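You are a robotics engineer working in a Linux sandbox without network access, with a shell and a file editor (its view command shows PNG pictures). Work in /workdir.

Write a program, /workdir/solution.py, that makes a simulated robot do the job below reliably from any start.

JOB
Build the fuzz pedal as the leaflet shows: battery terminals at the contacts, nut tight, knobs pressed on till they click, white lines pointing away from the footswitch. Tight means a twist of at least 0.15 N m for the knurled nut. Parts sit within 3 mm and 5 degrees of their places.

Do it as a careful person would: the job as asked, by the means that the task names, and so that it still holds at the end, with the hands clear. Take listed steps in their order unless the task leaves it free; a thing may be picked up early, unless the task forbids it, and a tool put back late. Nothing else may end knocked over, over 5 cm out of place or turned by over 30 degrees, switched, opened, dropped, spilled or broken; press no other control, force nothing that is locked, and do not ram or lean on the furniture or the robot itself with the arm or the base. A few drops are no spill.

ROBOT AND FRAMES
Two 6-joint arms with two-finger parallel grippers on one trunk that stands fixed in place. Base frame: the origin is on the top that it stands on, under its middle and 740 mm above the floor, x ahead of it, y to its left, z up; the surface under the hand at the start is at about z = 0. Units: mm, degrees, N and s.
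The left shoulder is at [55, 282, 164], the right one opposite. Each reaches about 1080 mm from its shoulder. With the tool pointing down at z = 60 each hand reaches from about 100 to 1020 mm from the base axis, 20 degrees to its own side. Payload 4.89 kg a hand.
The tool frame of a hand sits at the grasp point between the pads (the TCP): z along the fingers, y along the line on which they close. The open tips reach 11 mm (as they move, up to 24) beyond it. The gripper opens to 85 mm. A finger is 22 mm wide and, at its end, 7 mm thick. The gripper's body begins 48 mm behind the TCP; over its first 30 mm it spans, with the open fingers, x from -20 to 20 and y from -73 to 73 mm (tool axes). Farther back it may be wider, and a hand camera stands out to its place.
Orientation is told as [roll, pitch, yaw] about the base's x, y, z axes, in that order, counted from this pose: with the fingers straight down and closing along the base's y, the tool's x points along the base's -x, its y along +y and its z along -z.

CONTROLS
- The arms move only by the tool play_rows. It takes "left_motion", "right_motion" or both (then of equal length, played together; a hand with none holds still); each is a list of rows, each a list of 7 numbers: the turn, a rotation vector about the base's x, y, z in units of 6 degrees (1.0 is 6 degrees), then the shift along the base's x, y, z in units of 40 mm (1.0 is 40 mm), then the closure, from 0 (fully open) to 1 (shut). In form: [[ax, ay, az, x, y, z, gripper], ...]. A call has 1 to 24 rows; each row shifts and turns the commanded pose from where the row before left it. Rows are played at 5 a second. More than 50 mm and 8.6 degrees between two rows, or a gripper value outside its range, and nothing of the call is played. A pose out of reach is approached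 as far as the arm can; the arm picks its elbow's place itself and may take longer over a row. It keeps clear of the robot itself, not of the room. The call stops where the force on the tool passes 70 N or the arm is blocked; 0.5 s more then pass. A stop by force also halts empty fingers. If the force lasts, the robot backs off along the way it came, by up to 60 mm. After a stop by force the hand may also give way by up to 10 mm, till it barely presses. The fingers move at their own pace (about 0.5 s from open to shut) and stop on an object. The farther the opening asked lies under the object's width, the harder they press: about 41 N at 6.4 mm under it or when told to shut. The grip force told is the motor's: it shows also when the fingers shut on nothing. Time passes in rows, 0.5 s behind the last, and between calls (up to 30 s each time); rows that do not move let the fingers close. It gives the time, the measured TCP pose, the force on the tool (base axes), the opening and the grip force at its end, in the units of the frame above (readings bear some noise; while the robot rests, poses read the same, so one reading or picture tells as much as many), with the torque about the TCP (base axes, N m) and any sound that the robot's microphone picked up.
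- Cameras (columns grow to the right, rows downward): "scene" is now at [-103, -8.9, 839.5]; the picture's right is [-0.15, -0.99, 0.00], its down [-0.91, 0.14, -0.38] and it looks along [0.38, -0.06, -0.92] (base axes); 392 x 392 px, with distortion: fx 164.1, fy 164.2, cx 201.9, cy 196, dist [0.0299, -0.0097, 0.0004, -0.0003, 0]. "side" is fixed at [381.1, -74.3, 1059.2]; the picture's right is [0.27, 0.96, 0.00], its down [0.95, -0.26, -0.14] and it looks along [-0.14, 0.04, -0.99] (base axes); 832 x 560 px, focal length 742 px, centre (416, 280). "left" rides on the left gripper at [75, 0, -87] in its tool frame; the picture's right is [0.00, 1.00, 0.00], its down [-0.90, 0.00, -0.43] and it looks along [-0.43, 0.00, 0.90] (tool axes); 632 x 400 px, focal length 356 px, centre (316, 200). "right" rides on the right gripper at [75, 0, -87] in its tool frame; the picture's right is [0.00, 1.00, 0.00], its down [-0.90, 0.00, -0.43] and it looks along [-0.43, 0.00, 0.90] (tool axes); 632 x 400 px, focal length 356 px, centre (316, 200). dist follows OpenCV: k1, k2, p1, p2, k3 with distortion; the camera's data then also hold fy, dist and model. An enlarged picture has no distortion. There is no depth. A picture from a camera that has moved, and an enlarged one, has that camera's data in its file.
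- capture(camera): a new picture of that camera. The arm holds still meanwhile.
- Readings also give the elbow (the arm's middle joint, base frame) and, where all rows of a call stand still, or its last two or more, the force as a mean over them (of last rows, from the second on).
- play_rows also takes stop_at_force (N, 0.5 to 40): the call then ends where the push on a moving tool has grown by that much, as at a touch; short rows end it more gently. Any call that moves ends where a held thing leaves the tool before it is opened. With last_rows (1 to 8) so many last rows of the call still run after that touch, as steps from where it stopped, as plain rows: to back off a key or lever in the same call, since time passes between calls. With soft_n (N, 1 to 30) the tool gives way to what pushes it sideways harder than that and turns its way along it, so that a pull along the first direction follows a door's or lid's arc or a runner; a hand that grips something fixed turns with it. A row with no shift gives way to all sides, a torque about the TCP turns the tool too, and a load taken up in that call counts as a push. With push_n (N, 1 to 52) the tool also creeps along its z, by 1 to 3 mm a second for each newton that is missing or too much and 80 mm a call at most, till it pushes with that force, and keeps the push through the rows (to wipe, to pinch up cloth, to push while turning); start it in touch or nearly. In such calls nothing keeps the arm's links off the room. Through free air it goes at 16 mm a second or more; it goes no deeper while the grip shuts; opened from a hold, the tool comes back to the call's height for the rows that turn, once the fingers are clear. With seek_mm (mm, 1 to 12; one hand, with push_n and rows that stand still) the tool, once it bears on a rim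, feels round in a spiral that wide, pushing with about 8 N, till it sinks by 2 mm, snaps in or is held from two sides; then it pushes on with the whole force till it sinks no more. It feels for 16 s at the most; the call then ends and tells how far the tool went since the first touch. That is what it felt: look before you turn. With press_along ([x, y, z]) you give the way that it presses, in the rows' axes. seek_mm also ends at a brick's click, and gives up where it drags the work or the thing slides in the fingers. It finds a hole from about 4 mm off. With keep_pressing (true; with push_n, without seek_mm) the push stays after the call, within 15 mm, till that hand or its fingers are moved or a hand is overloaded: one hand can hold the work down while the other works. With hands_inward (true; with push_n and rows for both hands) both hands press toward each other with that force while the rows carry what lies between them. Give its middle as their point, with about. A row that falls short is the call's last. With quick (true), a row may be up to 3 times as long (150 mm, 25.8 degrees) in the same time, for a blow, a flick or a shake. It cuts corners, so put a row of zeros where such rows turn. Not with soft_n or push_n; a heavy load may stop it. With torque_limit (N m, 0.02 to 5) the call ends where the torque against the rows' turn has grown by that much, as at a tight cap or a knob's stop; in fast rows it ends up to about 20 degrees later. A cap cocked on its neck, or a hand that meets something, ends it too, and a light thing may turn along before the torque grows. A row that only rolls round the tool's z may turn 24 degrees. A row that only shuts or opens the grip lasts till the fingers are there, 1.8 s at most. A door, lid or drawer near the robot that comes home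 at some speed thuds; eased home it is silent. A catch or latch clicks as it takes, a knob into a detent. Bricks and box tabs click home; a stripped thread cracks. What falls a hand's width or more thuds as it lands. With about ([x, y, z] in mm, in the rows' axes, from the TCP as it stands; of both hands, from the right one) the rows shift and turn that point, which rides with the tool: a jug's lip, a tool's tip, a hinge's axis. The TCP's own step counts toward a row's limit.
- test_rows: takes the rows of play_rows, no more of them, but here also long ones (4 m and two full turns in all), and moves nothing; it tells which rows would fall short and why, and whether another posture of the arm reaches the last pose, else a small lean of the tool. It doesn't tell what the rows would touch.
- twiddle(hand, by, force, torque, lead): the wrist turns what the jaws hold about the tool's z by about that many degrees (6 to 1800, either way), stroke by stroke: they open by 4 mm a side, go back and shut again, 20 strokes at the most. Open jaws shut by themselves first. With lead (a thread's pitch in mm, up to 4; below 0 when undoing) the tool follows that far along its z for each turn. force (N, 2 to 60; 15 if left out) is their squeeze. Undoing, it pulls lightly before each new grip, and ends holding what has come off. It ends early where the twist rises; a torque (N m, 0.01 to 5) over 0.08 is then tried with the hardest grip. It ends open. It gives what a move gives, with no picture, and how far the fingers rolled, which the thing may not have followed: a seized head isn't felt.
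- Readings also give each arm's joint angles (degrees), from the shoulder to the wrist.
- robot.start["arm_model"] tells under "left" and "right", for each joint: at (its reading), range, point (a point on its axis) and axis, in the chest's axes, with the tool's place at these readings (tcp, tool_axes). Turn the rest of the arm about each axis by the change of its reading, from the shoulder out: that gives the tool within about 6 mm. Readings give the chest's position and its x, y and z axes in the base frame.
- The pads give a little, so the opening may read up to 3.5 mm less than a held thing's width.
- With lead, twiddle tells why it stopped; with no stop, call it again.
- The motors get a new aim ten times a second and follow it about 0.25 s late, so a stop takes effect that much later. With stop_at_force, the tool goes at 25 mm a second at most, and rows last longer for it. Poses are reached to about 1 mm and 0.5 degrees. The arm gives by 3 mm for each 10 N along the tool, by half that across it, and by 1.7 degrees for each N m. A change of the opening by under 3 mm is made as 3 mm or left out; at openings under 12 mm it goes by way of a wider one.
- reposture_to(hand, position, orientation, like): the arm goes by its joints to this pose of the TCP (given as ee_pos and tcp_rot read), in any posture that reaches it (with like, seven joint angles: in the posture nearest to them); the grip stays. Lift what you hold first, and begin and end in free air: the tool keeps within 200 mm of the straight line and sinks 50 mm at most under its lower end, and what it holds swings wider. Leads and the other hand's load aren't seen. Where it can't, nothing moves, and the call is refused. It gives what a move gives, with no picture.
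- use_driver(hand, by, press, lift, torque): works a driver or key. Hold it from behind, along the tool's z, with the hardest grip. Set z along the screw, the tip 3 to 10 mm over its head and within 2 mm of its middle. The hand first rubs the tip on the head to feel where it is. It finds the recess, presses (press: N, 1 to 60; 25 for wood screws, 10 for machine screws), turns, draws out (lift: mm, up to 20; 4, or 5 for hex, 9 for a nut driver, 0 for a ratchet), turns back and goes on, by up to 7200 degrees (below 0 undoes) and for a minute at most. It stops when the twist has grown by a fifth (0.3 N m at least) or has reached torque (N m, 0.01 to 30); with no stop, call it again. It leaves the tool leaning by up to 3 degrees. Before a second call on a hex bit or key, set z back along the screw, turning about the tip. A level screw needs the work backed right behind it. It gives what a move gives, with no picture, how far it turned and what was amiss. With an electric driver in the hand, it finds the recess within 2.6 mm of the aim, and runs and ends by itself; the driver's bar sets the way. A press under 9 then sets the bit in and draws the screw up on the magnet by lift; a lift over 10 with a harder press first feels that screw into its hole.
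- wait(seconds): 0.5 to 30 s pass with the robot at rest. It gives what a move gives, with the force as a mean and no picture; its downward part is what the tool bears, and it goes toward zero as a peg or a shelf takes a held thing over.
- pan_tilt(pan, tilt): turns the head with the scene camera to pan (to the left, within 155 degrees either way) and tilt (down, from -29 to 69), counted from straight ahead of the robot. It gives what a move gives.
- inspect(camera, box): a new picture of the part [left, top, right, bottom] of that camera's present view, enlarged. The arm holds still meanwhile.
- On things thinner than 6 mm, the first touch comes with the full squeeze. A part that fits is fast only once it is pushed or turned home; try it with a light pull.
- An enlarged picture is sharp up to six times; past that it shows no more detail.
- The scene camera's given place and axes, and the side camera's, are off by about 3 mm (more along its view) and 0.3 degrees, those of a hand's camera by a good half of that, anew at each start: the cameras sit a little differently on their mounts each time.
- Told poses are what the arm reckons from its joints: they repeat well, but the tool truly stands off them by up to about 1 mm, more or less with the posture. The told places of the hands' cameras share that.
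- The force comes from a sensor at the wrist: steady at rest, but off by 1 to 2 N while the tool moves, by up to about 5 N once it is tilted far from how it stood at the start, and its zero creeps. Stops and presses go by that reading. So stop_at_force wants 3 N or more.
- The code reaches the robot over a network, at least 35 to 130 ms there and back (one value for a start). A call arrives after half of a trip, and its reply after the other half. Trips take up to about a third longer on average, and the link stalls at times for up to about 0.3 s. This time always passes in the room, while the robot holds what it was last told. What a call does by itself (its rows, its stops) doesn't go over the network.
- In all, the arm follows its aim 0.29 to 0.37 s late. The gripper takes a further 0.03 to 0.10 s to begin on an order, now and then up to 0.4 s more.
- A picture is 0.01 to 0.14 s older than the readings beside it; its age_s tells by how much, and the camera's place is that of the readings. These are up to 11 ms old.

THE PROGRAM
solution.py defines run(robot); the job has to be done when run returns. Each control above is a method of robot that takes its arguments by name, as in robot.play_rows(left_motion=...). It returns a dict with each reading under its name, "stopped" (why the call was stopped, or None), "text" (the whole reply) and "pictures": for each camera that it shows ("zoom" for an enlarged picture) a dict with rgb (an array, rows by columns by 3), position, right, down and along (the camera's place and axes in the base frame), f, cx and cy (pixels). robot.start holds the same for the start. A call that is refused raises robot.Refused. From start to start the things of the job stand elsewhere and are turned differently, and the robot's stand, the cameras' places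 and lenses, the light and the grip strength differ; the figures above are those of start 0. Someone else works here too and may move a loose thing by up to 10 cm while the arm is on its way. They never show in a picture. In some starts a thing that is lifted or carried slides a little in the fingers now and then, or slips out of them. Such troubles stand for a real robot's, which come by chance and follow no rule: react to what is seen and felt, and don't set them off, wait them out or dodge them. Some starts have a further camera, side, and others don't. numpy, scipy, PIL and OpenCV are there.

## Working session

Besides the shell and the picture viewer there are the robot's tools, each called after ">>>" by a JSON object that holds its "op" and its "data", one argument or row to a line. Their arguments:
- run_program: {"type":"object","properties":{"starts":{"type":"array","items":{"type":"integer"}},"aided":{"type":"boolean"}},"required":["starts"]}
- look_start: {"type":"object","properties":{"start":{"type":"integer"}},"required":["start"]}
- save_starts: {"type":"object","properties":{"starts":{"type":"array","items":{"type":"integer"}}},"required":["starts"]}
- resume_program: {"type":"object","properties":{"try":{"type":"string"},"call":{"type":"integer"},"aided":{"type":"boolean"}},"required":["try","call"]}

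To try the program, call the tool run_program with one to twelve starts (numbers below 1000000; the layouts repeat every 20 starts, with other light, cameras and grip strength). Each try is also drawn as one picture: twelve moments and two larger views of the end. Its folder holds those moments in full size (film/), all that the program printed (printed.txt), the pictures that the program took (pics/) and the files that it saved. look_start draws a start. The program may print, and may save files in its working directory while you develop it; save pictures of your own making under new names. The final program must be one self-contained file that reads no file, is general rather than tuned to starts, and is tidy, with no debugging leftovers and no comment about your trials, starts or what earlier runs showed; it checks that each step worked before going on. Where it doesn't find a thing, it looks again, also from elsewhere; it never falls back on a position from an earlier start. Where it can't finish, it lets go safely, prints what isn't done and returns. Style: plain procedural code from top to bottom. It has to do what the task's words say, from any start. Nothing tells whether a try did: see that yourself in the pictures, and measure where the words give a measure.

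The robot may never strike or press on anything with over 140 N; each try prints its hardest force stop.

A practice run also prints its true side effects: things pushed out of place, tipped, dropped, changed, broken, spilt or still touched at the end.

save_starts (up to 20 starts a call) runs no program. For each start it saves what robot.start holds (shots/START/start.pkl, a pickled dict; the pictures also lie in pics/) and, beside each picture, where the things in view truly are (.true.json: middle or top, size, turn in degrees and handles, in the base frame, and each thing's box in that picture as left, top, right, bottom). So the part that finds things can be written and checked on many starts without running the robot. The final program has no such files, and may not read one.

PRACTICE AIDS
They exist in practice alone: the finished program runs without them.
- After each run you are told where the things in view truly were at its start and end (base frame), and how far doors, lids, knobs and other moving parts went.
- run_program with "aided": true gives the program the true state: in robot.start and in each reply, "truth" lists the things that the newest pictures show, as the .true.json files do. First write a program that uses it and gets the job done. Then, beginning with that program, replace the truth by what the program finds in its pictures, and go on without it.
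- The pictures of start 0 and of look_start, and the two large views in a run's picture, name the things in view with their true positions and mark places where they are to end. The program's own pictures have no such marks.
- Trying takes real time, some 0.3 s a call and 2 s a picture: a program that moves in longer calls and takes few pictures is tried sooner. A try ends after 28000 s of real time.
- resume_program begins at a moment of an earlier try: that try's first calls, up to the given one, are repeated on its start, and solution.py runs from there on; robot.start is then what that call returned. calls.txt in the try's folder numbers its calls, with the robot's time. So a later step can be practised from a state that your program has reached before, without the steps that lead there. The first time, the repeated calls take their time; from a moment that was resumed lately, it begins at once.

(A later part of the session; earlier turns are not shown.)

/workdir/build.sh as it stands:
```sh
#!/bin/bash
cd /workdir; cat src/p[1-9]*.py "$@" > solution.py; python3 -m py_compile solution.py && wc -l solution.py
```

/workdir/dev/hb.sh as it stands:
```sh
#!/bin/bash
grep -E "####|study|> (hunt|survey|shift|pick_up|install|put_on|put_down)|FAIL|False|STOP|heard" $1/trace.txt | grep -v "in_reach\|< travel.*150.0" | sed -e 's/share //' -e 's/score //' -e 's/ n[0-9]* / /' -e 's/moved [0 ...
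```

>>> {"op": "run_program", "data": {
  "starts": [200,201,202,203,204,205,206,207,208,209],
  "aided": false
}}

```text
start 200: the program ran to its end; ended at 492 s after 387 calls; force stops 0; side effects: none; picture: runs/052_start200/film.png
truly, at the start (base frame, mm): pedal chassis middle [277.0, -37.0, 29.0], turned -11.0 degrees; block battery middle [227.0, 186.0, 9.0], turned 108.0 degrees; circuit board middle [384.0, 74.0, 15.0], turned -56.0 degrees; pedal shell middle [137.0, 34.0, 16.0], turned -29.0 degrees; knurled nut middle [404.0, 171.0, 5.0], turned 60.0 degrees; pointer knob middle [108.0, -238.0, 8.0], turned 43.0 degrees; pointer knob middle [210.0, -210.0, 8.0], turned 67.0 degrees; pointer knob middle [317.0, -127.0, 8.0], turned -83.0 degrees; pedal leaflet middle [564.0, -8.0, 133.0], turned -89.0 degrees; pickup cover middle [328.0, 420.0, 10.0], turned -87.0 degrees; steel pole middle [243.0, 360.0, 17.0], turned -90.0 degrees; board rest middle [253.0, 95.0, 8.0], turned -90.0 degrees; steel pole middle [243.0, 390.0, 17.0], turned -90.0 degrees; steel pole middle [243.0, 420.0, 17.0], turned -90.0 degrees; pickup leaflet middle [577.0, 610.0, 133.0], turned -90.0 degrees
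truly, at the end (base frame, mm): pedal chassis middle [279.0, -39.0, 29.0], turned -11.0 degrees; block battery middle [283.0, -20.0, 15.0], turned -10.0 degrees; circuit board middle [284.0, -19.0, 40.0], turned -11.0 degrees; pedal shell middle [280.0, -40.0, 22.0], turned -10.0 degrees; knurled nut middle [272.0, -77.0, 43.0], turned 28.0 degrees; pointer knob middle [302.0, -5.0, 50.0], turned -9.0 degrees; pointer knob middle [272.0, 0.0, 50.0], turned -10.0 degrees; pointer knob middle [281.0, -32.0, 50.0], turned -11.0 degrees; pedal leaflet middle [564.0, -8.0, 133.0], turned -89.0 degrees; board rest middle [253.0, 95.0, 8.0], turned -90.0 degrees
The pedal is built.

start 201: the program ran to its end; ended at 508 s after 393 calls; force stops 0; side effects: none; picture: runs/052_start201/film.png
truly, at the start (base frame, mm): pedal chassis middle [217.0, -62.0, 29.0], turned -146.0 degrees; block battery middle [161.0, 146.0, 9.0], turned -68.0 degrees; circuit board middle [327.0, 163.0, 15.0], turned -133.0 degrees; pedal shell middle [415.0, -75.0, 16.0], turned -29.0 degrees; knurled nut middle [417.0, 37.0, 5.0], turned -118.0 degrees; pointer knob middle [196.0, -315.0, 8.0], turned -154.0 degrees; pointer knob middle [417.0, -223.0, 8.0], turned 58.0 degrees; pointer knob middle [234.0, -169.0, 8.0], turned 164.0 degrees; pedal leaflet middle [624.0, -131.0, 133.0], turned -89.0 degrees; pickup cover middle [378.0, 370.0, 10.0], turned -87.0 degrees; board rest middle [303.0, 45.0, 8.0], turned -90.0 degrees; steel pole middle [293.0, 310.0, 17.0], turned -90.0 degrees; steel pole middle [293.0, 340.0, 17.0], turned -90.0 degrees
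truly, at the end (base frame, mm): pedal chassis middle [219.0, -64.0, 29.0], turned -149.0 degrees; block battery middle [229.0, -82.0, 15.0], turned -149.0 degrees; circuit board middle [230.0, -83.0, 40.0], turned -149.0 degrees; pedal shell middle [219.0, -64.0, 22.0], turned -149.0 degrees; knurled nut middle [199.0, -32.0, 43.0], turned 82.0 degrees; pointer knob middle [226.0, -105.0, 50.0], turned -150.0 degrees; pointer knob middle [251.0, -89.0, 50.0], turned -147.0 degrees; pointer knob middle [223.0, -72.0, 50.0], turned -148.0 degrees; board rest middle [303.0, 45.0, 8.0], turned -90.0 degrees; pedal leaflet middle [624.0, -131.0, 133.0], turned -89.0 degrees
The pedal is built.

start 202: the program ran to its end; ended at 554 s after 447 calls; force stops 1, the hardest at 70 N; side effects: none; picture: runs/052_start202/film.png
truly, at the start (base frame, mm): pedal chassis middle [449.0, 113.0, 29.0], turned -160.0 degrees; block battery middle [333.0, 178.0, 9.0], turned -79.0 degrees; circuit board middle [220.0, -89.0, 22.0], turned 131.0 degrees; pedal shell middle [362.0, -332.0, 16.0], turned -169.0 degrees; knurled nut middle [357.0, 55.0, 5.0], turned 7.0 degrees; pointer knob middle [223.0, -352.0, 8.0], turned -62.0 degrees; pointer knob middle [248.0, -223.0, 8.0], turned 22.0 degrees; pointer knob middle [301.0, -185.0, 8.0], turned -15.0 degrees; pedal leaflet middle [631.0, -75.0, 133.0], turned -89.0 degrees; pickup cover middle [378.0, 370.0, 10.0], turned -87.0 degrees; pickup leaflet middle [627.0, 560.0, 133.0], turned -90.0 degrees; steel pole middle [293.0, 310.0, 17.0], turned -90.0 degrees; steel pole middle [293.0, 340.0, 17.0], turned -90.0 degrees
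truly, at the end (base frame, mm): pedal chassis middle [449.0, 114.0, 29.0], turned -164.0 degrees; block battery middle [454.0, 95.0, 15.0], turned -164.0 degrees; circuit board middle [455.0, 94.0, 40.0], turned -164.0 degrees; pedal shell middle [450.0, 115.0, 22.0], turned -164.0 degrees; knurled nut middle [438.0, 151.0, 43.0], turned -176.0 degrees; pointer knob middle [445.0, 74.0, 50.0], turned -164.0 degrees; pointer knob middle [474.0, 82.0, 50.0], turned -163.0 degrees; pointer knob middle [451.0, 107.0, 50.0], turned -164.0 degrees; board rest middle [262.0, -29.0, 8.0], turned -54.0 degrees; pedal leaflet middle [631.0, -75.0, 133.0], turned -89.0 degrees
The pedal is built.

start 203: the program ran to its end; ended at 839 s after 758 calls; force stops 0; side effects: none; picture: runs/052_start203/film.png
truly, at the start (base frame, mm): pedal chassis middle [415.0, -68.0, 29.0], turned -79.0 degrees; block battery middle [159.0, 101.0, 9.0], turned -52.0 degrees; circuit board middle [411.0, 224.0, 15.0], turned -88.0 degrees; pedal shell middle [178.0, -135.0, 16.0], turned -95.0 degrees; knurled nut middle [220.0, 300.0, 5.0], turned 92.0 degrees; pointer knob middle [267.0, -121.0, 8.0], turned -106.0 degrees; pointer knob middle [300.0, -77.0, 8.0], turned -11.0 degrees; pointer knob middle [519.0, -224.0, 8.0], turned 143.0 degrees; pedal leaflet middle [627.0, 20.0, 133.0], turned -90.0 degrees; pickup leaflet middle [627.0, 660.0, 133.0], turned -90.0 degrees; pickup cover middle [378.0, 470.0, 10.0], turned -87.0 degrees; steel pole middle [293.0, 410.0, 17.0], turned -90.0 degrees
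truly, at the end (base frame, mm): pedal chassis middle [415.0, -67.0, 29.0], turned -81.0 degrees; block battery middle [435.0, -64.0, 15.0], turned -81.0 degrees; circuit board middle [436.0, -63.0, 40.0], turned -81.0 degrees; pedal shell middle [415.0, -66.0, 22.0], turned -81.0 degrees; knurled nut middle [378.0, -73.0, 43.0], turned -9.0 degrees; pointer knob middle [455.0, -75.0, 50.0], turned -81.0 degrees; pointer knob middle [423.0, -65.0, 50.0], turned -80.0 degrees; pointer knob middle [451.0, -45.0, 50.0], turned -81.0 degrees; board rest middle [303.0, 145.0, 8.0], turned -90.0 degrees; pedal leaflet middle [627.0, 20.0, 133.0], turned -90.0 degrees
The pedal is built.

start 204: the program ran to its end; ended at 528 s after 423 calls; force stops 0; side effects: none; picture: runs/052_start204/film.png
truly, at the start (base frame, mm): pedal chassis middle [187.0, -138.0, 29.0], turned 135.0 degrees; block battery middle [289.0, 192.0, 9.0], turned 141.0 degrees; circuit board middle [376.0, -139.0, 15.0], turned 3.0 degrees; pedal shell middle [375.0, -9.0, 16.0], turned 151.0 degrees; knurled nut middle [366.0, 251.0, 5.0], turned -110.0 degrees; pointer knob middle [290.0, -207.0, 8.0], turned -133.0 degrees; pointer knob middle [403.0, -332.0, 8.0], turned -94.0 degrees; pointer knob middle [334.0, -218.0, 8.0], turned -35.0 degrees; pedal leaflet middle [635.0, -14.0, 133.0], turned -90.0 degrees; board rest middle [303.0, 95.0, 8.0], turned -90.0 degrees
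truly, at the end (base frame, mm): pedal chassis middle [188.0, -139.0, 29.0], turned 133.0 degrees; block battery middle [173.0, -153.0, 15.0], turned 132.0 degrees; circuit board middle [173.0, -154.0, 40.0], turned 133.0 degrees; pedal shell middle [188.0, -140.0, 22.0], turned 132.0 degrees; knurled nut middle [216.0, -114.0, 43.0], turned 2.0 degrees; pointer knob middle [182.0, -145.0, 50.0], turned 133.0 degrees; pointer knob middle [150.0, -154.0, 50.0], turned 134.0 degrees; pointer knob middle [170.0, -176.0, 50.0], turned 132.0 degrees; board rest middle [303.0, 95.0, 8.0], turned -90.0 degrees; pedal leaflet middle [635.0, -14.0, 133.0], turned -90.0 degrees
The pedal is built.

start 205: the program ran to its end; ended at 576 s after 431 calls; force stops 0; side effects: none; picture: runs/052_start205/film.png
truly, at the start (base frame, mm): pedal chassis middle [181.0, 0.0, 29.0], turned 84.0 degrees; block battery middle [159.0, 211.0, 9.0], turned -139.0 degrees; circuit board middle [217.0, 97.0, 26.0], turned -27.0 degrees; pedal shell middle [329.0, -107.0, 16.0], turned -125.0 degrees; knurled nut middle [328.0, 152.0, 5.0], turned 150.0 degrees; pointer knob middle [153.0, -112.0, 8.0], turned 52.0 degrees; pointer knob middle [207.0, -311.0, 8.0], turned 178.0 degrees; pointer knob middle [309.0, -324.0, 8.0], turned -180.0 degrees; pedal leaflet middle [608.0, -36.0, 133.0], turned -88.0 degrees; board rest middle [231.0, 132.0, 8.0], turned -79.0 degrees; steel pole middle [293.0, 410.0, 17.0], turned -90.0 degrees; pickup cover middle [378.0, 470.0, 10.0], turned -87.0 degrees; steel pole middle [293.0, 440.0, 17.0], turned -90.0 degrees; steel pole middle [253.0, 410.0, 17.0], turned -90.0 degrees
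truly, at the end (base frame, mm): pedal chassis middle [183.0, 2.0, 29.0], turned 83.0 degrees; block battery middle [163.0, 4.0, 15.0], turned 82.0 degrees; circuit board middle [162.0, 4.0, 40.0], turned 83.0 degrees; pedal shell middle [183.0, 1.0, 22.0], turned 83.0 degrees; knurled nut middle [221.0, -3.0, 43.0], turned -147.0 degrees; pointer knob middle [175.0, 2.0, 50.0], turned 83.0 degrees; pointer knob middle [143.0, -9.0, 50.0], turned 83.0 degrees; pointer knob middle [147.0, 21.0, 50.0], turned 83.0 degrees; pedal leaflet middle [608.0, -36.0, 133.0], turned -88.0 degrees; board rest middle [231.0, 132.0, 8.0], turned -79.0 degrees
The pedal is built.

start 206: the program ran to its end; ended at 495 s after 396 calls; force stops 0; side effects: none; picture: runs/052_start206/film.png
truly, at the start (base frame, mm): pedal chassis middle [362.0, -55.0, 29.0], turned -116.0 degrees; block battery middle [167.0, 99.0, 9.0], turned -157.0 degrees; circuit board middle [358.0, 91.0, 26.0], turned 157.0 degrees; pedal shell middle [168.0, -145.0, 16.0], turned -53.0 degrees; knurled nut middle [381.0, 182.0, 5.0], turned 10.0 degrees; pointer knob middle [363.0, -313.0, 8.0], turned 92.0 degrees; pointer knob middle [360.0, -186.0, 8.0], turned 75.0 degrees; pointer knob middle [441.0, -209.0, 8.0], turned -166.0 degrees; pedal leaflet middle [554.0, 64.0, 133.0], turned -88.0 degrees; board rest middle [373.0, 56.0, 8.0], turned -114.0 degrees; pickup cover middle [378.0, 420.0, 10.0], turned -87.0 degrees; steel pole middle [293.0, 360.0, 17.0], turned -90.0 degrees; steel pole middle [293.0, 390.0, 17.0], turned -90.0 degrees; steel pole middle [253.0, 360.0, 17.0], turned -90.0 degrees
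truly, at the end (base frame, mm): pedal chassis middle [364.0, -57.0, 29.0], turned -116.0 degrees; block battery middle [382.0, -66.0, 15.0], turned -116.0 degrees; circuit board middle [383.0, -66.0, 40.0], turned -116.0 degrees; pedal shell middle [364.0, -57.0, 22.0], turned -116.0 degrees; knurled nut middle [330.0, -40.0, 43.0], turned -126.0 degrees; pointer knob middle [391.0, -87.0, 50.0], turned -116.0 degrees; pointer knob middle [371.0, -61.0, 50.0], turned -117.0 degrees; pointer knob middle [405.0, -60.0, 50.0], turned -117.0 degrees; board rest middle [372.0, 56.0, 8.0], turned -114.0 degrees; pedal leaflet middle [554.0, 64.0, 133.0], turned -88.0 degrees
The pedal is built.

start 207: the program ran to its end; ended at 518 s after 394 calls; force stops 1, the hardest at 70 N; side effects: none; picture: runs/052_start207/film.png
truly, at the start (base frame, mm): pedal chassis middle [393.0, -126.0, 29.0], turned -78.0 degrees; block battery middle [201.0, 165.0, 9.0], turned -49.0 degrees; circuit board middle [421.0, 210.0, 15.0], turned 64.0 degrees; pedal shell middle [242.0, -63.0, 16.0], turned 100.0 degrees; knurled nut middle [340.0, -23.0, 5.0], turned 92.0 degrees; pointer knob middle [151.0, -294.0, 8.0], turned -23.0 degrees; pointer knob middle [266.0, -223.0, 8.0], turned -3.0 degrees; pointer knob middle [373.0, -254.0, 8.0], turned 132.0 degrees; pedal leaflet middle [596.0, -15.0, 133.0], turned -94.0 degrees; pickup cover middle [378.0, 370.0, 10.0], turned -87.0 degrees; pickup leaflet middle [626.0, 560.0, 133.0], turned -90.0 degrees
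truly, at the end (base frame, mm): pedal chassis middle [394.0, -126.0, 29.0], turned -80.0 degrees; block battery middle [415.0, -123.0, 15.0], turned -80.0 degrees; circuit board middle [415.0, -122.0, 40.0], turned -80.0 degrees; pedal shell middle [394.0, -127.0, 22.0], turned -80.0 degrees; knurled nut middle [357.0, -133.0, 43.0], turned -7.0 degrees; pointer knob middle [434.0, -134.0, 50.0], turned -81.0 degrees; pointer knob middle [429.0, -105.0, 50.0], turned -80.0 degrees; pointer knob middle [402.0, -125.0, 50.0], turned -81.0 degrees; board rest middle [303.0, 45.0, 8.0], turned -90.0 degrees; pedal leaflet middle [596.0, -15.0, 133.0], turned -94.0 degrees
The pedal is built.

start 208: the program ran to its end; ended at 593 s after 442 calls; force stops 0; side effects: none; picture: runs/052_start208/film.png
truly, at the start (base frame, mm): pedal chassis middle [257.0, -87.0, 29.0], turned 57.0 degrees; block battery middle [251.0, 149.0, 9.0], turned -17.0 degrees; circuit board middle [103.0, 93.0, 15.0], turned -163.0 degrees; pedal shell middle [6.0, -125.0, 16.0], turned -120.0 degrees; knurled nut middle [326.0, 1.0, 5.0], turned 97.0 degrees; pointer knob middle [194.0, -185.0, 8.0], turned 64.0 degrees; pointer knob middle [109.0, -108.0, 8.0], turned 174.0 degrees; pointer knob middle [252.0, -198.0, 8.0], turned 23.0 degrees; pedal leaflet middle [514.0, -32.0, 133.0], turned -94.0 degrees; board rest middle [203.0, 45.0, 8.0], turned -90.0 degrees; pickup cover middle [278.0, 370.0, 10.0], turned -87.0 degrees; steel pole middle [193.0, 310.0, 17.0], turned -90.0 degrees
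truly, at the end (base frame, mm): pedal chassis middle [259.0, -89.0, 29.0], turned 55.0 degrees; block battery middle [243.0, -77.0, 15.0], turned 55.0 degrees; circuit board middle [242.0, -77.0, 40.0], turned 55.0 degrees; pedal shell middle [260.0, -89.0, 22.0], turned 56.0 degrees; knurled nut middle [291.0, -110.0, 43.0], turned 117.0 degrees; pointer knob middle [237.0, -55.0, 50.0], turned 56.0 degrees; pointer knob middle [220.0, -80.0, 50.0], turned 56.0 degrees; pointer knob middle [253.0, -84.0, 50.0], turned 57.0 degrees; pedal leaflet middle [514.0, -32.0, 133.0], turned -94.0 degrees; board rest middle [203.0, 45.0, 8.0], turned -90.0 degrees
The pedal is built.

start 209: the program ran to its end; ended at 644 s after 522 calls; force stops 0; side effects: none; picture: runs/052_start209/film.png
truly, at the start (base frame, mm): pedal chassis middle [149.0, -253.0, 29.0], turned -88.0 degrees; block battery middle [275.0, 245.0, 9.0], turned 103.0 degrees; circuit board middle [160.0, -130.0, 15.0], turned 16.0 degrees; pedal shell middle [320.0, 27.0, 16.0], turned -170.0 degrees; knurled nut middle [513.0, 234.0, 5.0], turned -105.0 degrees; pointer knob middle [276.0, -85.0, 8.0], turned -110.0 degrees; pointer knob middle [312.0, -206.0, 8.0], turned 15.0 degrees; pointer knob middle [414.0, -95.0, 8.0], turned 84.0 degrees; pedal leaflet middle [578.0, -19.0, 133.0], turned -97.0 degrees; board rest middle [303.0, 145.0, 8.0], turned -90.0 degrees
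truly, at the end (base frame, mm): pedal chassis middle [150.0, -255.0, 29.0], turned -86.0 degrees; block battery middle [170.0, -253.0, 15.0], turned -86.0 degrees; circuit board middle [171.0, -253.0, 40.0], turned -86.0 degrees; pedal shell middle [150.0, -255.0, 22.0], turned -86.0 degrees; knurled nut middle [112.0, -258.0, 43.0], turned 149.0 degrees; pointer knob middle [186.0, -237.0, 50.0], turned -86.0 degrees; pointer knob middle [158.0, -254.0, 50.0], turned -86.0 degrees; pointer knob middle [189.0, -267.0, 50.0], turned -87.0 degrees; pedal leaflet middle [578.0, -19.0, 133.0], turned -97.0 degrees; board rest middle [303.0, 145.0, 8.0], turned -90.0 degrees
The pedal is built.
```

```bash
cd /workdir; sed -n 50,53p runs/052_start203/calls.txt | cut -c1-260; for r in 200 201 202 203 204 205 206 207 208 209; do echo "== $r"; grep -i "70 N\|passed\|left the tool\|thud" runs/052_start$r/calls.txt | cut -c1-200 | head -8; done
```

```text
50 49.0 s play_rows
51 49.1 s capture
52 49.3 s inspect
53 50.8 s inspect
== 200
== 201
== 202
== 203
== 204
== 205
== 206
== 207
== 208
== 209
```

View /workdir/runs/052_start203/film.png

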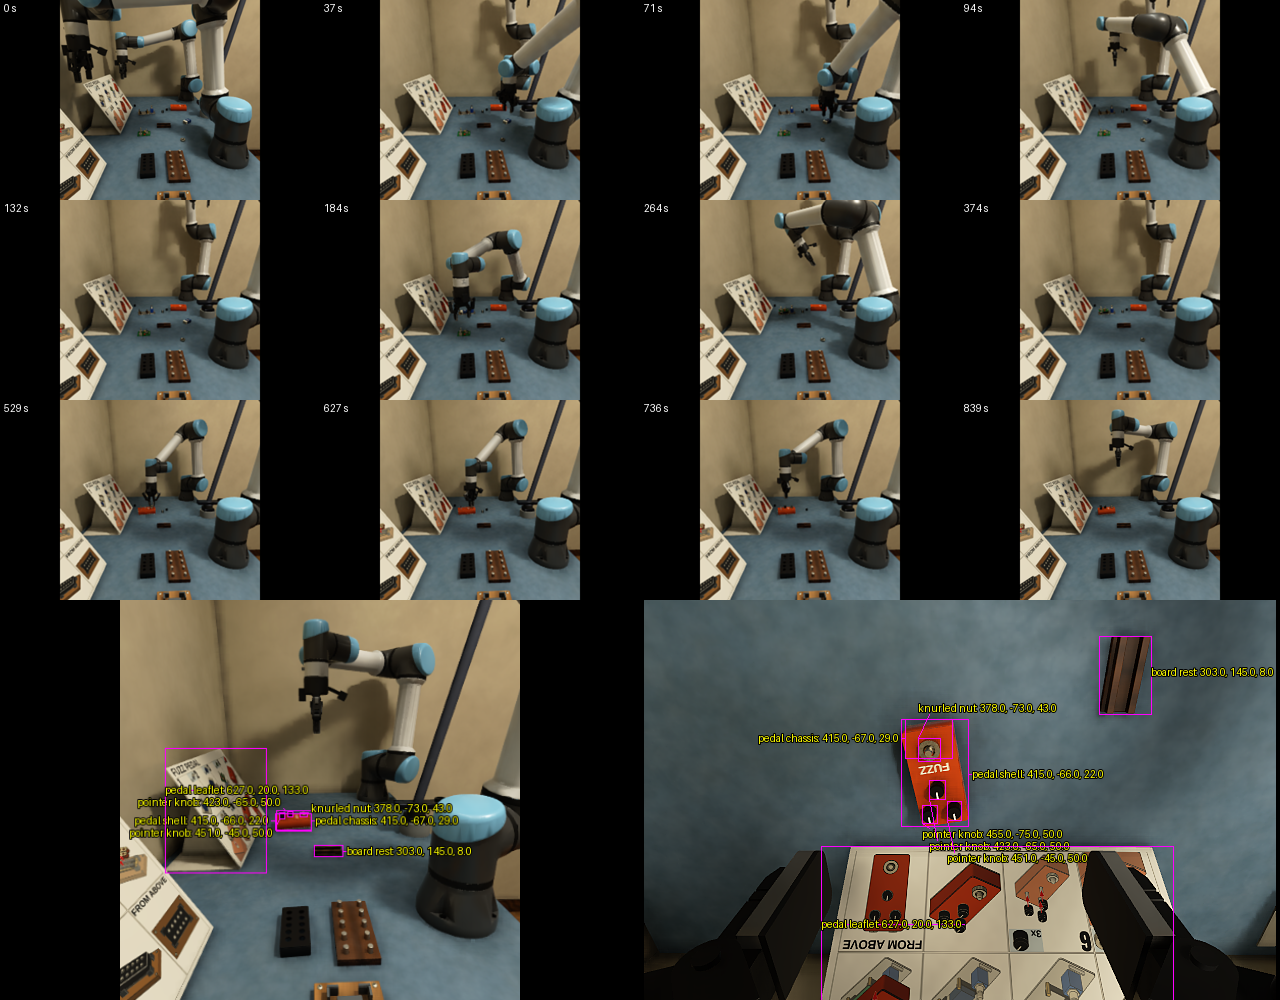

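```bash
cd /workdir; ./build.sh dev/trace.py
```

```text
1724 solution.py
```

>>> {"op": "run_program", "data": {
  "starts": [203,202,207,209],
  "aided": true
}}

```text
start 203: the program ran to its end; ended at 560 s after 419 calls; force stops 1, the hardest at 79 N; side effects: none; picture: runs/053_start203/film.png
truly, at the start (base frame, mm): pedal chassis middle [415.0, -68.0, 29.0], turned -79.0 degrees; block battery middle [159.0, 101.0, 9.0], turned -52.0 degrees; circuit board middle [411.0, 224.0, 15.0], turned -88.0 degrees; pedal shell middle [178.0, -135.0, 16.0], turned -95.0 degrees; knurled nut middle [220.0, 300.0, 5.0], turned 92.0 degrees; pointer knob middle [267.0, -121.0, 8.0], turned -106.0 degrees; pointer knob middle [300.0, -77.0, 8.0], turned -11.0 degrees; pointer knob middle [519.0, -224.0, 8.0], turned 143.0 degrees; pedal leaflet middle [627.0, 20.0, 133.0], turned -90.0 degrees; pickup leaflet middle [627.0, 660.0, 133.0], turned -90.0 degrees; pickup cover middle [378.0, 470.0, 10.0], turned -87.0 degrees; steel pole middle [293.0, 410.0, 17.0], turned -90.0 degrees
truly, at the end (base frame, mm): pedal chassis middle [417.0, -67.0, 29.0], turned -80.0 degrees; block battery middle [437.0, -64.0, 15.0], turned -80.0 degrees; circuit board middle [438.0, -63.0, 40.0], turned -80.0 degrees; pedal shell middle [417.0, -67.0, 22.0], turned -80.0 degrees; knurled nut middle [380.0, -74.0, 43.0], turned 4.0 degrees; pointer knob middle [457.0, -75.0, 50.0], turned -80.0 degrees; pointer knob middle [425.0, -65.0, 50.0], turned -80.0 degrees; pointer knob middle [452.0, -45.0, 50.0], turned -80.0 degrees; board rest middle [303.0, 145.0, 8.0], turned -90.0 degrees; pedal leaflet middle [627.0, 20.0, 133.0], turned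 -90.0 degrees
The pedal is built.
nut past placed 20
calls 419 clock 560 cpu 40 real 441

start 202: the program ran to its end; ended at 491 s after 388 calls; force stops 0; side effects: none; picture: runs/053_start202/film.png
truly, at the start (base frame, mm): pedal chassis middle [449.0, 113.0, 29.0], turned -160.0 degrees; block battery middle [333.0, 178.0, 9.0], turned -79.0 degrees; circuit board middle [220.0, -89.0, 22.0], turned 131.0 degrees; pedal shell middle [362.0, -332.0, 16.0], turned -169.0 degrees; knurled nut middle [357.0, 55.0, 5.0], turned 7.0 degrees; pointer knob middle [223.0, -352.0, 8.0], turned -62.0 degrees; pointer knob middle [248.0, -223.0, 8.0], turned 22.0 degrees; pointer knob middle [301.0, -185.0, 8.0], turned -15.0 degrees; pedal leaflet middle [631.0, -75.0, 133.0], turned -89.0 degrees; pickup cover middle [378.0, 370.0, 10.0], turned -87.0 degrees; pickup leaflet middle [627.0, 560.0, 133.0], turned -90.0 degrees; steel pole middle [293.0, 310.0, 17.0], turned -90.0 degrees; steel pole middle [293.0, 340.0, 17.0], turned -90.0 degrees
truly, at the end (base frame, mm): pedal chassis middle [450.0, 114.0, 29.0], turned -162.0 degrees; block battery middle [456.0, 94.0, 15.0], turned -162.0 degrees; circuit board middle [456.0, 93.0, 40.0], turned -162.0 degrees; pedal shell middle [450.0, 114.0, 22.0], turned -162.0 degrees; knurled nut middle [438.0, 150.0, 43.0], turned -175.0 degrees; pointer knob middle [447.0, 73.0, 50.0], turned -163.0 degrees; pointer knob middle [475.0, 82.0, 50.0], turned -160.0 degrees; pointer knob middle [452.0, 106.0, 50.0], turned -162.0 degrees; board rest middle [262.0, -29.0, 8.0], turned -54.0 degrees; pedal leaflet middle [631.0, -75.0, 133.0], turned -89.0 degrees
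The pedal is built.
nut past placed 21
calls 388 clock 491 cpu 36 real 391

start 207: the program ran to its end; ended at 508 s after 387 calls; force stops 0; side effects: none; picture: runs/053_start207/film.png
truly, at the start (base frame, mm): pedal chassis middle [393.0, -126.0, 29.0], turned -78.0 degrees; block battery middle [201.0, 165.0, 9.0], turned -49.0 degrees; circuit board middle [421.0, 210.0, 15.0], turned 64.0 degrees; pedal shell middle [242.0, -63.0, 16.0], turned 100.0 degrees; knurled nut middle [340.0, -23.0, 5.0], turned 92.0 degrees; pointer knob middle [151.0, -294.0, 8.0], turned -23.0 degrees; pointer knob middle [266.0, -223.0, 8.0], turned -3.0 degrees; pointer knob middle [373.0, -254.0, 8.0], turned 132.0 degrees; pedal leaflet middle [596.0, -15.0, 133.0], turned -94.0 degrees; pickup cover middle [378.0, 370.0, 10.0], turned -87.0 degrees; pickup leaflet middle [626.0, 560.0, 133.0], turned -90.0 degrees
truly, at the end (base frame, mm): pedal chassis middle [394.0, -127.0, 29.0], turned -79.0 degrees; block battery middle [414.0, -124.0, 15.0], turned -79.0 degrees; circuit board middle [415.0, -123.0, 40.0], turned -79.0 degrees; pedal shell middle [394.0, -127.0, 22.0], turned -79.0 degrees; knurled nut middle [356.0, -134.0, 43.0], turned -6.0 degrees; pointer knob middle [434.0, -134.0, 50.0], turned -79.0 degrees; pointer knob middle [428.0, -105.0, 50.0], turned -79.0 degrees; pointer knob middle [402.0, -125.0, 50.0], turned -79.0 degrees; board rest middle [303.0, 45.0, 8.0], turned -90.0 degrees; pedal leaflet middle [596.0, -15.0, 133.0], turned -94.0 degrees
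The pedal is built.
nut past placed 20
calls 387 clock 508 cpu 36 real 408

start 209: the program ran to its end; ended at 593 s after 456 calls; force stops 0; side effects: none; picture: runs/053_start209/film.png
truly, at the start (base frame, mm): pedal chassis middle [149.0, -253.0, 29.0], turned -88.0 degrees; block battery middle [275.0, 245.0, 9.0], turned 103.0 degrees; circuit board middle [160.0, -130.0, 15.0], turned 16.0 degrees; pedal shell middle [320.0, 27.0, 16.0], turned -170.0 degrees; knurled nut middle [513.0, 234.0, 5.0], turned -105.0 degrees; pointer knob middle [276.0, -85.0, 8.0], turned -110.0 degrees; pointer knob middle [312.0, -206.0, 8.0], turned 15.0 degrees; pointer knob middle [414.0, -95.0, 8.0], turned 84.0 degrees; pedal leaflet middle [578.0, -19.0, 133.0], turned -97.0 degrees; board rest middle [303.0, 145.0, 8.0], turned -90.0 degrees
truly, at the end (base frame, mm): pedal chassis middle [152.0, -255.0, 29.0], turned -86.0 degrees; circuit board middle [172.0, -253.0, 40.0], turned -86.0 degrees; pedal shell middle [152.0, -255.0, 22.0], turned -86.0 degrees; knurled nut middle [114.0, -257.0, 43.0], turned 71.0 degrees; pointer knob middle [188.0, -237.0, 50.0], turned -88.0 degrees; pointer knob middle [159.0, -254.0, 50.0], turned -87.0 degrees; pointer knob middle [190.0, -267.0, 50.0], turned -85.0 degrees; pedal leaflet middle [578.0, -19.0, 133.0], turned -97.0 degrees; board rest middle [303.0, 145.0, 8.0], turned -90.0 degrees
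The pedal is built.
nut past placed 36
calls 456 clock 593 cpu 48 real 483
```

```bash
cd /workdir; ./build.sh; for r in 203 209; do echo == $r; dev/hb.sh runs/053_start$r | grep -v "stop=4 \|heard: snap\|> put_on\|< travel\|< see_p\|w 1[0-8].* STOP" | cut -c1-118 | head -42; done; grep -h "70 N" runs/053_*/trace.txt | cut -c1-170
```

```text
1636 solution.py
== 203
12 > survey left t=14
39 > install battery (0.0 19.0 5.6|0.0 t0.0) t=31
39 > pick_up left battery (0.0 1.8 27.1|-90.0 t0.0) 26.5 46.5 t=31
82 > install board (0.0 21.0 24.6|0.0 t0.0) t=78
82 > pick_up left board (0.0 17.0 35.5|90.0 t0.0) 36 56 t=78
101 exam chassis 0.65 0.29 (415.4 -68.8 0.0|-79.1 t0.0) FAIL v035 err [ 0.4 -0.8 0. ] -0.1 tt0
122 > install shell (0.0 0.0 5.6|0.0 t0.0) t=122
122 > pick_up left shell (0.0 0.0 31.0|90.0 t0.0) 58 78 t=122
153 > install nut (0.0 -38.0 38.6|0.0 t0.0) t=163
161 > pick_up right nut (0.0 0.0 25.6|60.0 t0.0) 23.5 43.5 t=175
297 > install knob (0.0 8.0 41.3|0.0 t0.0) t=423
297 > pick_up right knob (0.0 0.0 30.2|15.0 t0.0) 17 37 t=423
337 > install knob (-15.0 38.0 41.3|0.0 t0.0) t=465
337 > pick_up right knob (0.0 0.0 30.2|-120.0 t0.0) 17 37 t=465
377 > install knob (15.0 38.0 41.3|0.0 t0.0) t=512
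377 > pick_up right knob (0.0 0.0 30.2|165.0 t0.0) 17 37 t=512
== 209
12 > survey left t=13
41 > install battery (0.0 19.0 5.6|0.0 t0.0) t=32
41 > pick_up left battery (0.0 1.8 27.1|-90.0 t0.0) 26.5 46.5 t=32
72 > install board (0.0 21.0 24.6|0.0 t0.0) t=69
72 > pick_up left board (0.0 17.0 35.5|-90.0 t0.0) 36 56 t=69
102 > install shell (0.0 0.0 5.6|0.0 t0.0) t=103
102 > pick_up left shell (0.0 0.0 31.0|90.0 t0.0) 58 78 t=103
133 > install nut (0.0 -38.0 38.6|0.0 t0.0) t=145
133 > pick_up left nut (0.0 0.0 25.6|-80.0 t0.0) 23.5 43.5 t=145
146 . l 19 (342.5 18.0 119.1|-118.3 t0.1) F [-0.5, 0.0, -0.4] Tz 0.0 w 0.0 27.9 STOP row 10 (left hand): the held thin
146 < put_on = False
148 > hunt nut [6] t=165
182 study nut [387. 72. 6.] 0.93 (384.0 71.8 0.0|60.0 t0.0) v054 v058 cpu 6 err [ 0. -0.2 -0.5] 167.0 tt0
182 > pick_up left nut (0.0 0.0 25.6|0.0 t0.0) 23.5 43.5 t=196
334 > install knob (0.0 8.0 41.3|0.0 t0.0) t=454
334 > pick_up left knob (0.0 0.0 30.2|-75.0 t0.0) 17 37 t=454
374 > install knob (-15.0 38.0 41.3|0.0 t0.0) t=497
374 > pick_up left knob (0.0 0.0 30.2|0.0 t0.0) 17 37 t=497
414 > install knob (15.0 38.0 41.3|0.0 t0.0) t=539
414 > pick_up left knob (0.0 0.0 30.2|-75.0 t0.0) 17 37 t=539
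```

```bash
cd /workdir; grep -B4 "passed its" runs/053_start203/trace.txt | cut -c1-190; ls runs/052_start203/pics | wc -l;  python3 - <<'E'
import re
L=[l.split() for l in open('/workdir/runs/052_start203/calls.txt') if re.match(r'\d+ ',l)]
s=''
for n,t,_,c in [l[:4] for l in L]:
    if int(n)%25==0: s+='\n%s@%s '%(n,t)
    s+={'play_rows':'m','test_rows':'','capture':'C','inspect':'i'}.get(c,'?')
print(s[:700])
E
ls runs/052_start203/pics | grep png | sed -n 1,150p | tr '\n' ' ' | sed 's/.png//g' | cut -c1-900
```

```text
278    . r 3 (378.0 -74.1 74.1|24.1 t0.1) F [-0.2, 0.0, 0.7] Tz -0.01 w 11.2 0.1 STOP row 3 (right hand): the held thing left the tool; the commanded pose is now the measured one 
278   < twist_hard = [0.21 0.25 0.23 0.25]
278   > twist_hard right (0.0 -38.0 38.6|0.0 t0.0) 70.73653616976497 [-0.68 -0.74  0.  ] t=393
280    . r 10 (379.2 -73.7 72.0|70.8 t0.4) F [-0.9, 1.3, 30.6] Tz 0.01 w 14.1 0.2  
281    . r 7 (378.8 -73.8 72.1|70.8 t0.8) F [-2.2, 1.5, 3.5] Tz 0.0 w 12.7 2.2 STOP row 7 (right hand): the force on the tool passed its limit at 79 N (the readings are from after the stop);
536
mmmmmmmmiimCiiiiimCi
25@22.1 iiimCmCmCmCmmimmmim
50@49.0 mCiiiiimCiiiimCmCmCm
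75@63.0 CmmimmmimmCiiiimCiiii
100@85.6 mCmCimCimCimmimmmimm
125@109.9 CiiimCiiiiiimCmCimCi
150@124.4 mCimmmmiimmimmmimimmi
175@155.8 imiimmmmmmmmmmiimmimm
200@183.8 immmimimmiimiimmmmmmmm
225@212.2 iimmmmimCiiiiiimCimC
250@236.0 imCmCimCmmmimmCiiiii
275@259.6 imCimCimCmCimCmmim
300@278.7 CiiiiiimCimCimCmCimC
325@293.0 mmmimmCiiimCimCiimC
350@316.6 mCimCmmimCiiiiiimCim
375@333.2 CimCmCimCmmmimmCiiii
400@356.7 iimCimCimCmCimCmmm
425@381.6 mmimmmimimmmmmmmmimmmim
450@414.9 immiimiimmmmmmmmmiimm
475@447.4 immimmmimimmiimiimmmmm
500@474.5 miimmmimimmmmmmmmmmmmm
525@529.0 mmmmmmmimimmmmmmmmmmmmm
550@585.7 mmmmmmmimimmmmm
000_left 000_right 000_scene 000_side 013_zoom 014_zoom 017_left 018_zoom 019_zoom 021_zoom 022_zoom 023_zoom 026_left 027_zoom 028_zoom 029_zoom 030_zoom 034_left 037_left 040_left 044_left 049_zoom 054_zoom 059_left 060_zoom 061_zoom 062_zoom 063_zoom 064_zoom 067_left 068_zoom 070_zoom 071_zoom 072_zoom 075_left 079_left 082_left 085_left 090_zoom 095_zoom 100_left 101_zoom 102_zoom 103_zoom 104_zoom 107_left 108_zoom 109_zoom 110_zoom 112_zoom 115_left 118_left 119_zoom 123_left 124_zoom 127_left 128_zoom 133_zoom 138_zoom 143_left 144_zoom 145_zoom 147_zoom 150_left 151_zoom 152_zoom 153_zoom 154_zoom 155_zoom 156_zoom 160_left 163_left 164_zoom 167_left 168_zoom 172_left 173_zoom 181_zoom 182_zoom 187_zoom 192_zoom 194_zoom 198_zoom 199_zoom 203_zoom 204_zoom 217_zoom 218_zoom 223_zoom 228_zoom 232_zoom 234_zoom 239_zoom 240_zoom 243_zoom 244_zoom 255_zoom 256_zoom 264_zoom 267_lef
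```

```bash
cd /workdir; python3 - <<'E'
import glob,cv2,numpy as np
P='/workdir/runs/052_start203/pics/'
def mont(ns,out,cols=5):
    ims=[]
    for n in ns:
        f=glob.glob(P+'%03d_*.png'%n)[0]; im=cv2.resize(cv2.imread(f),(316,200),interpolation=cv2.INTER_AREA); cv2.putText(im,str(n),(3,14),0,0.5,(0,255,255)); ims.append(im)
    ims+=[ims[0]*0]*(-len(ims)%cols)
    cv2.imwrite(out,np.vstack([np.hstack(ims[i:i+cols]) for i in range(0,len(ims),cols)]))
al=sorted(int(f.split('/')[-1][:3]) for f in glob.glob(P+'*.png'))
print([n for n in al if 264<=n<=470])
mont([49,54,90,95,133,138,187,192,194,198,199,203,204,217,218,228,232,239,240,243,244,255,256,264],'/workdir/pics/m2.png',6)
E
```

```text
[264, 267, 268, 269, 270, 271, 272, 273, 277, 278, 281, 282, 285, 288, 289, 292, 298, 302, 303, 304, 305, 306, 307, 308, 311, 312, 316, 317, 320, 323, 324, 327, 331, 335, 336, 337, 338, 339, 340, 341, 344, 345, 348, 349, 352, 355, 356, 359, 365, 369, 370, 371, 372, 375, 376, 379, 380, 381, 384, 388, 389, 392, 396, 399, 400, 401, 402, 403, 404, 405, 408, 409, 413, 414, 417, 420, 421, 424, 429, 434, 435, 436, 437, 438, 439, 440, 443, 444, 447, 448, 451, 454, 455, 458, 467]
```

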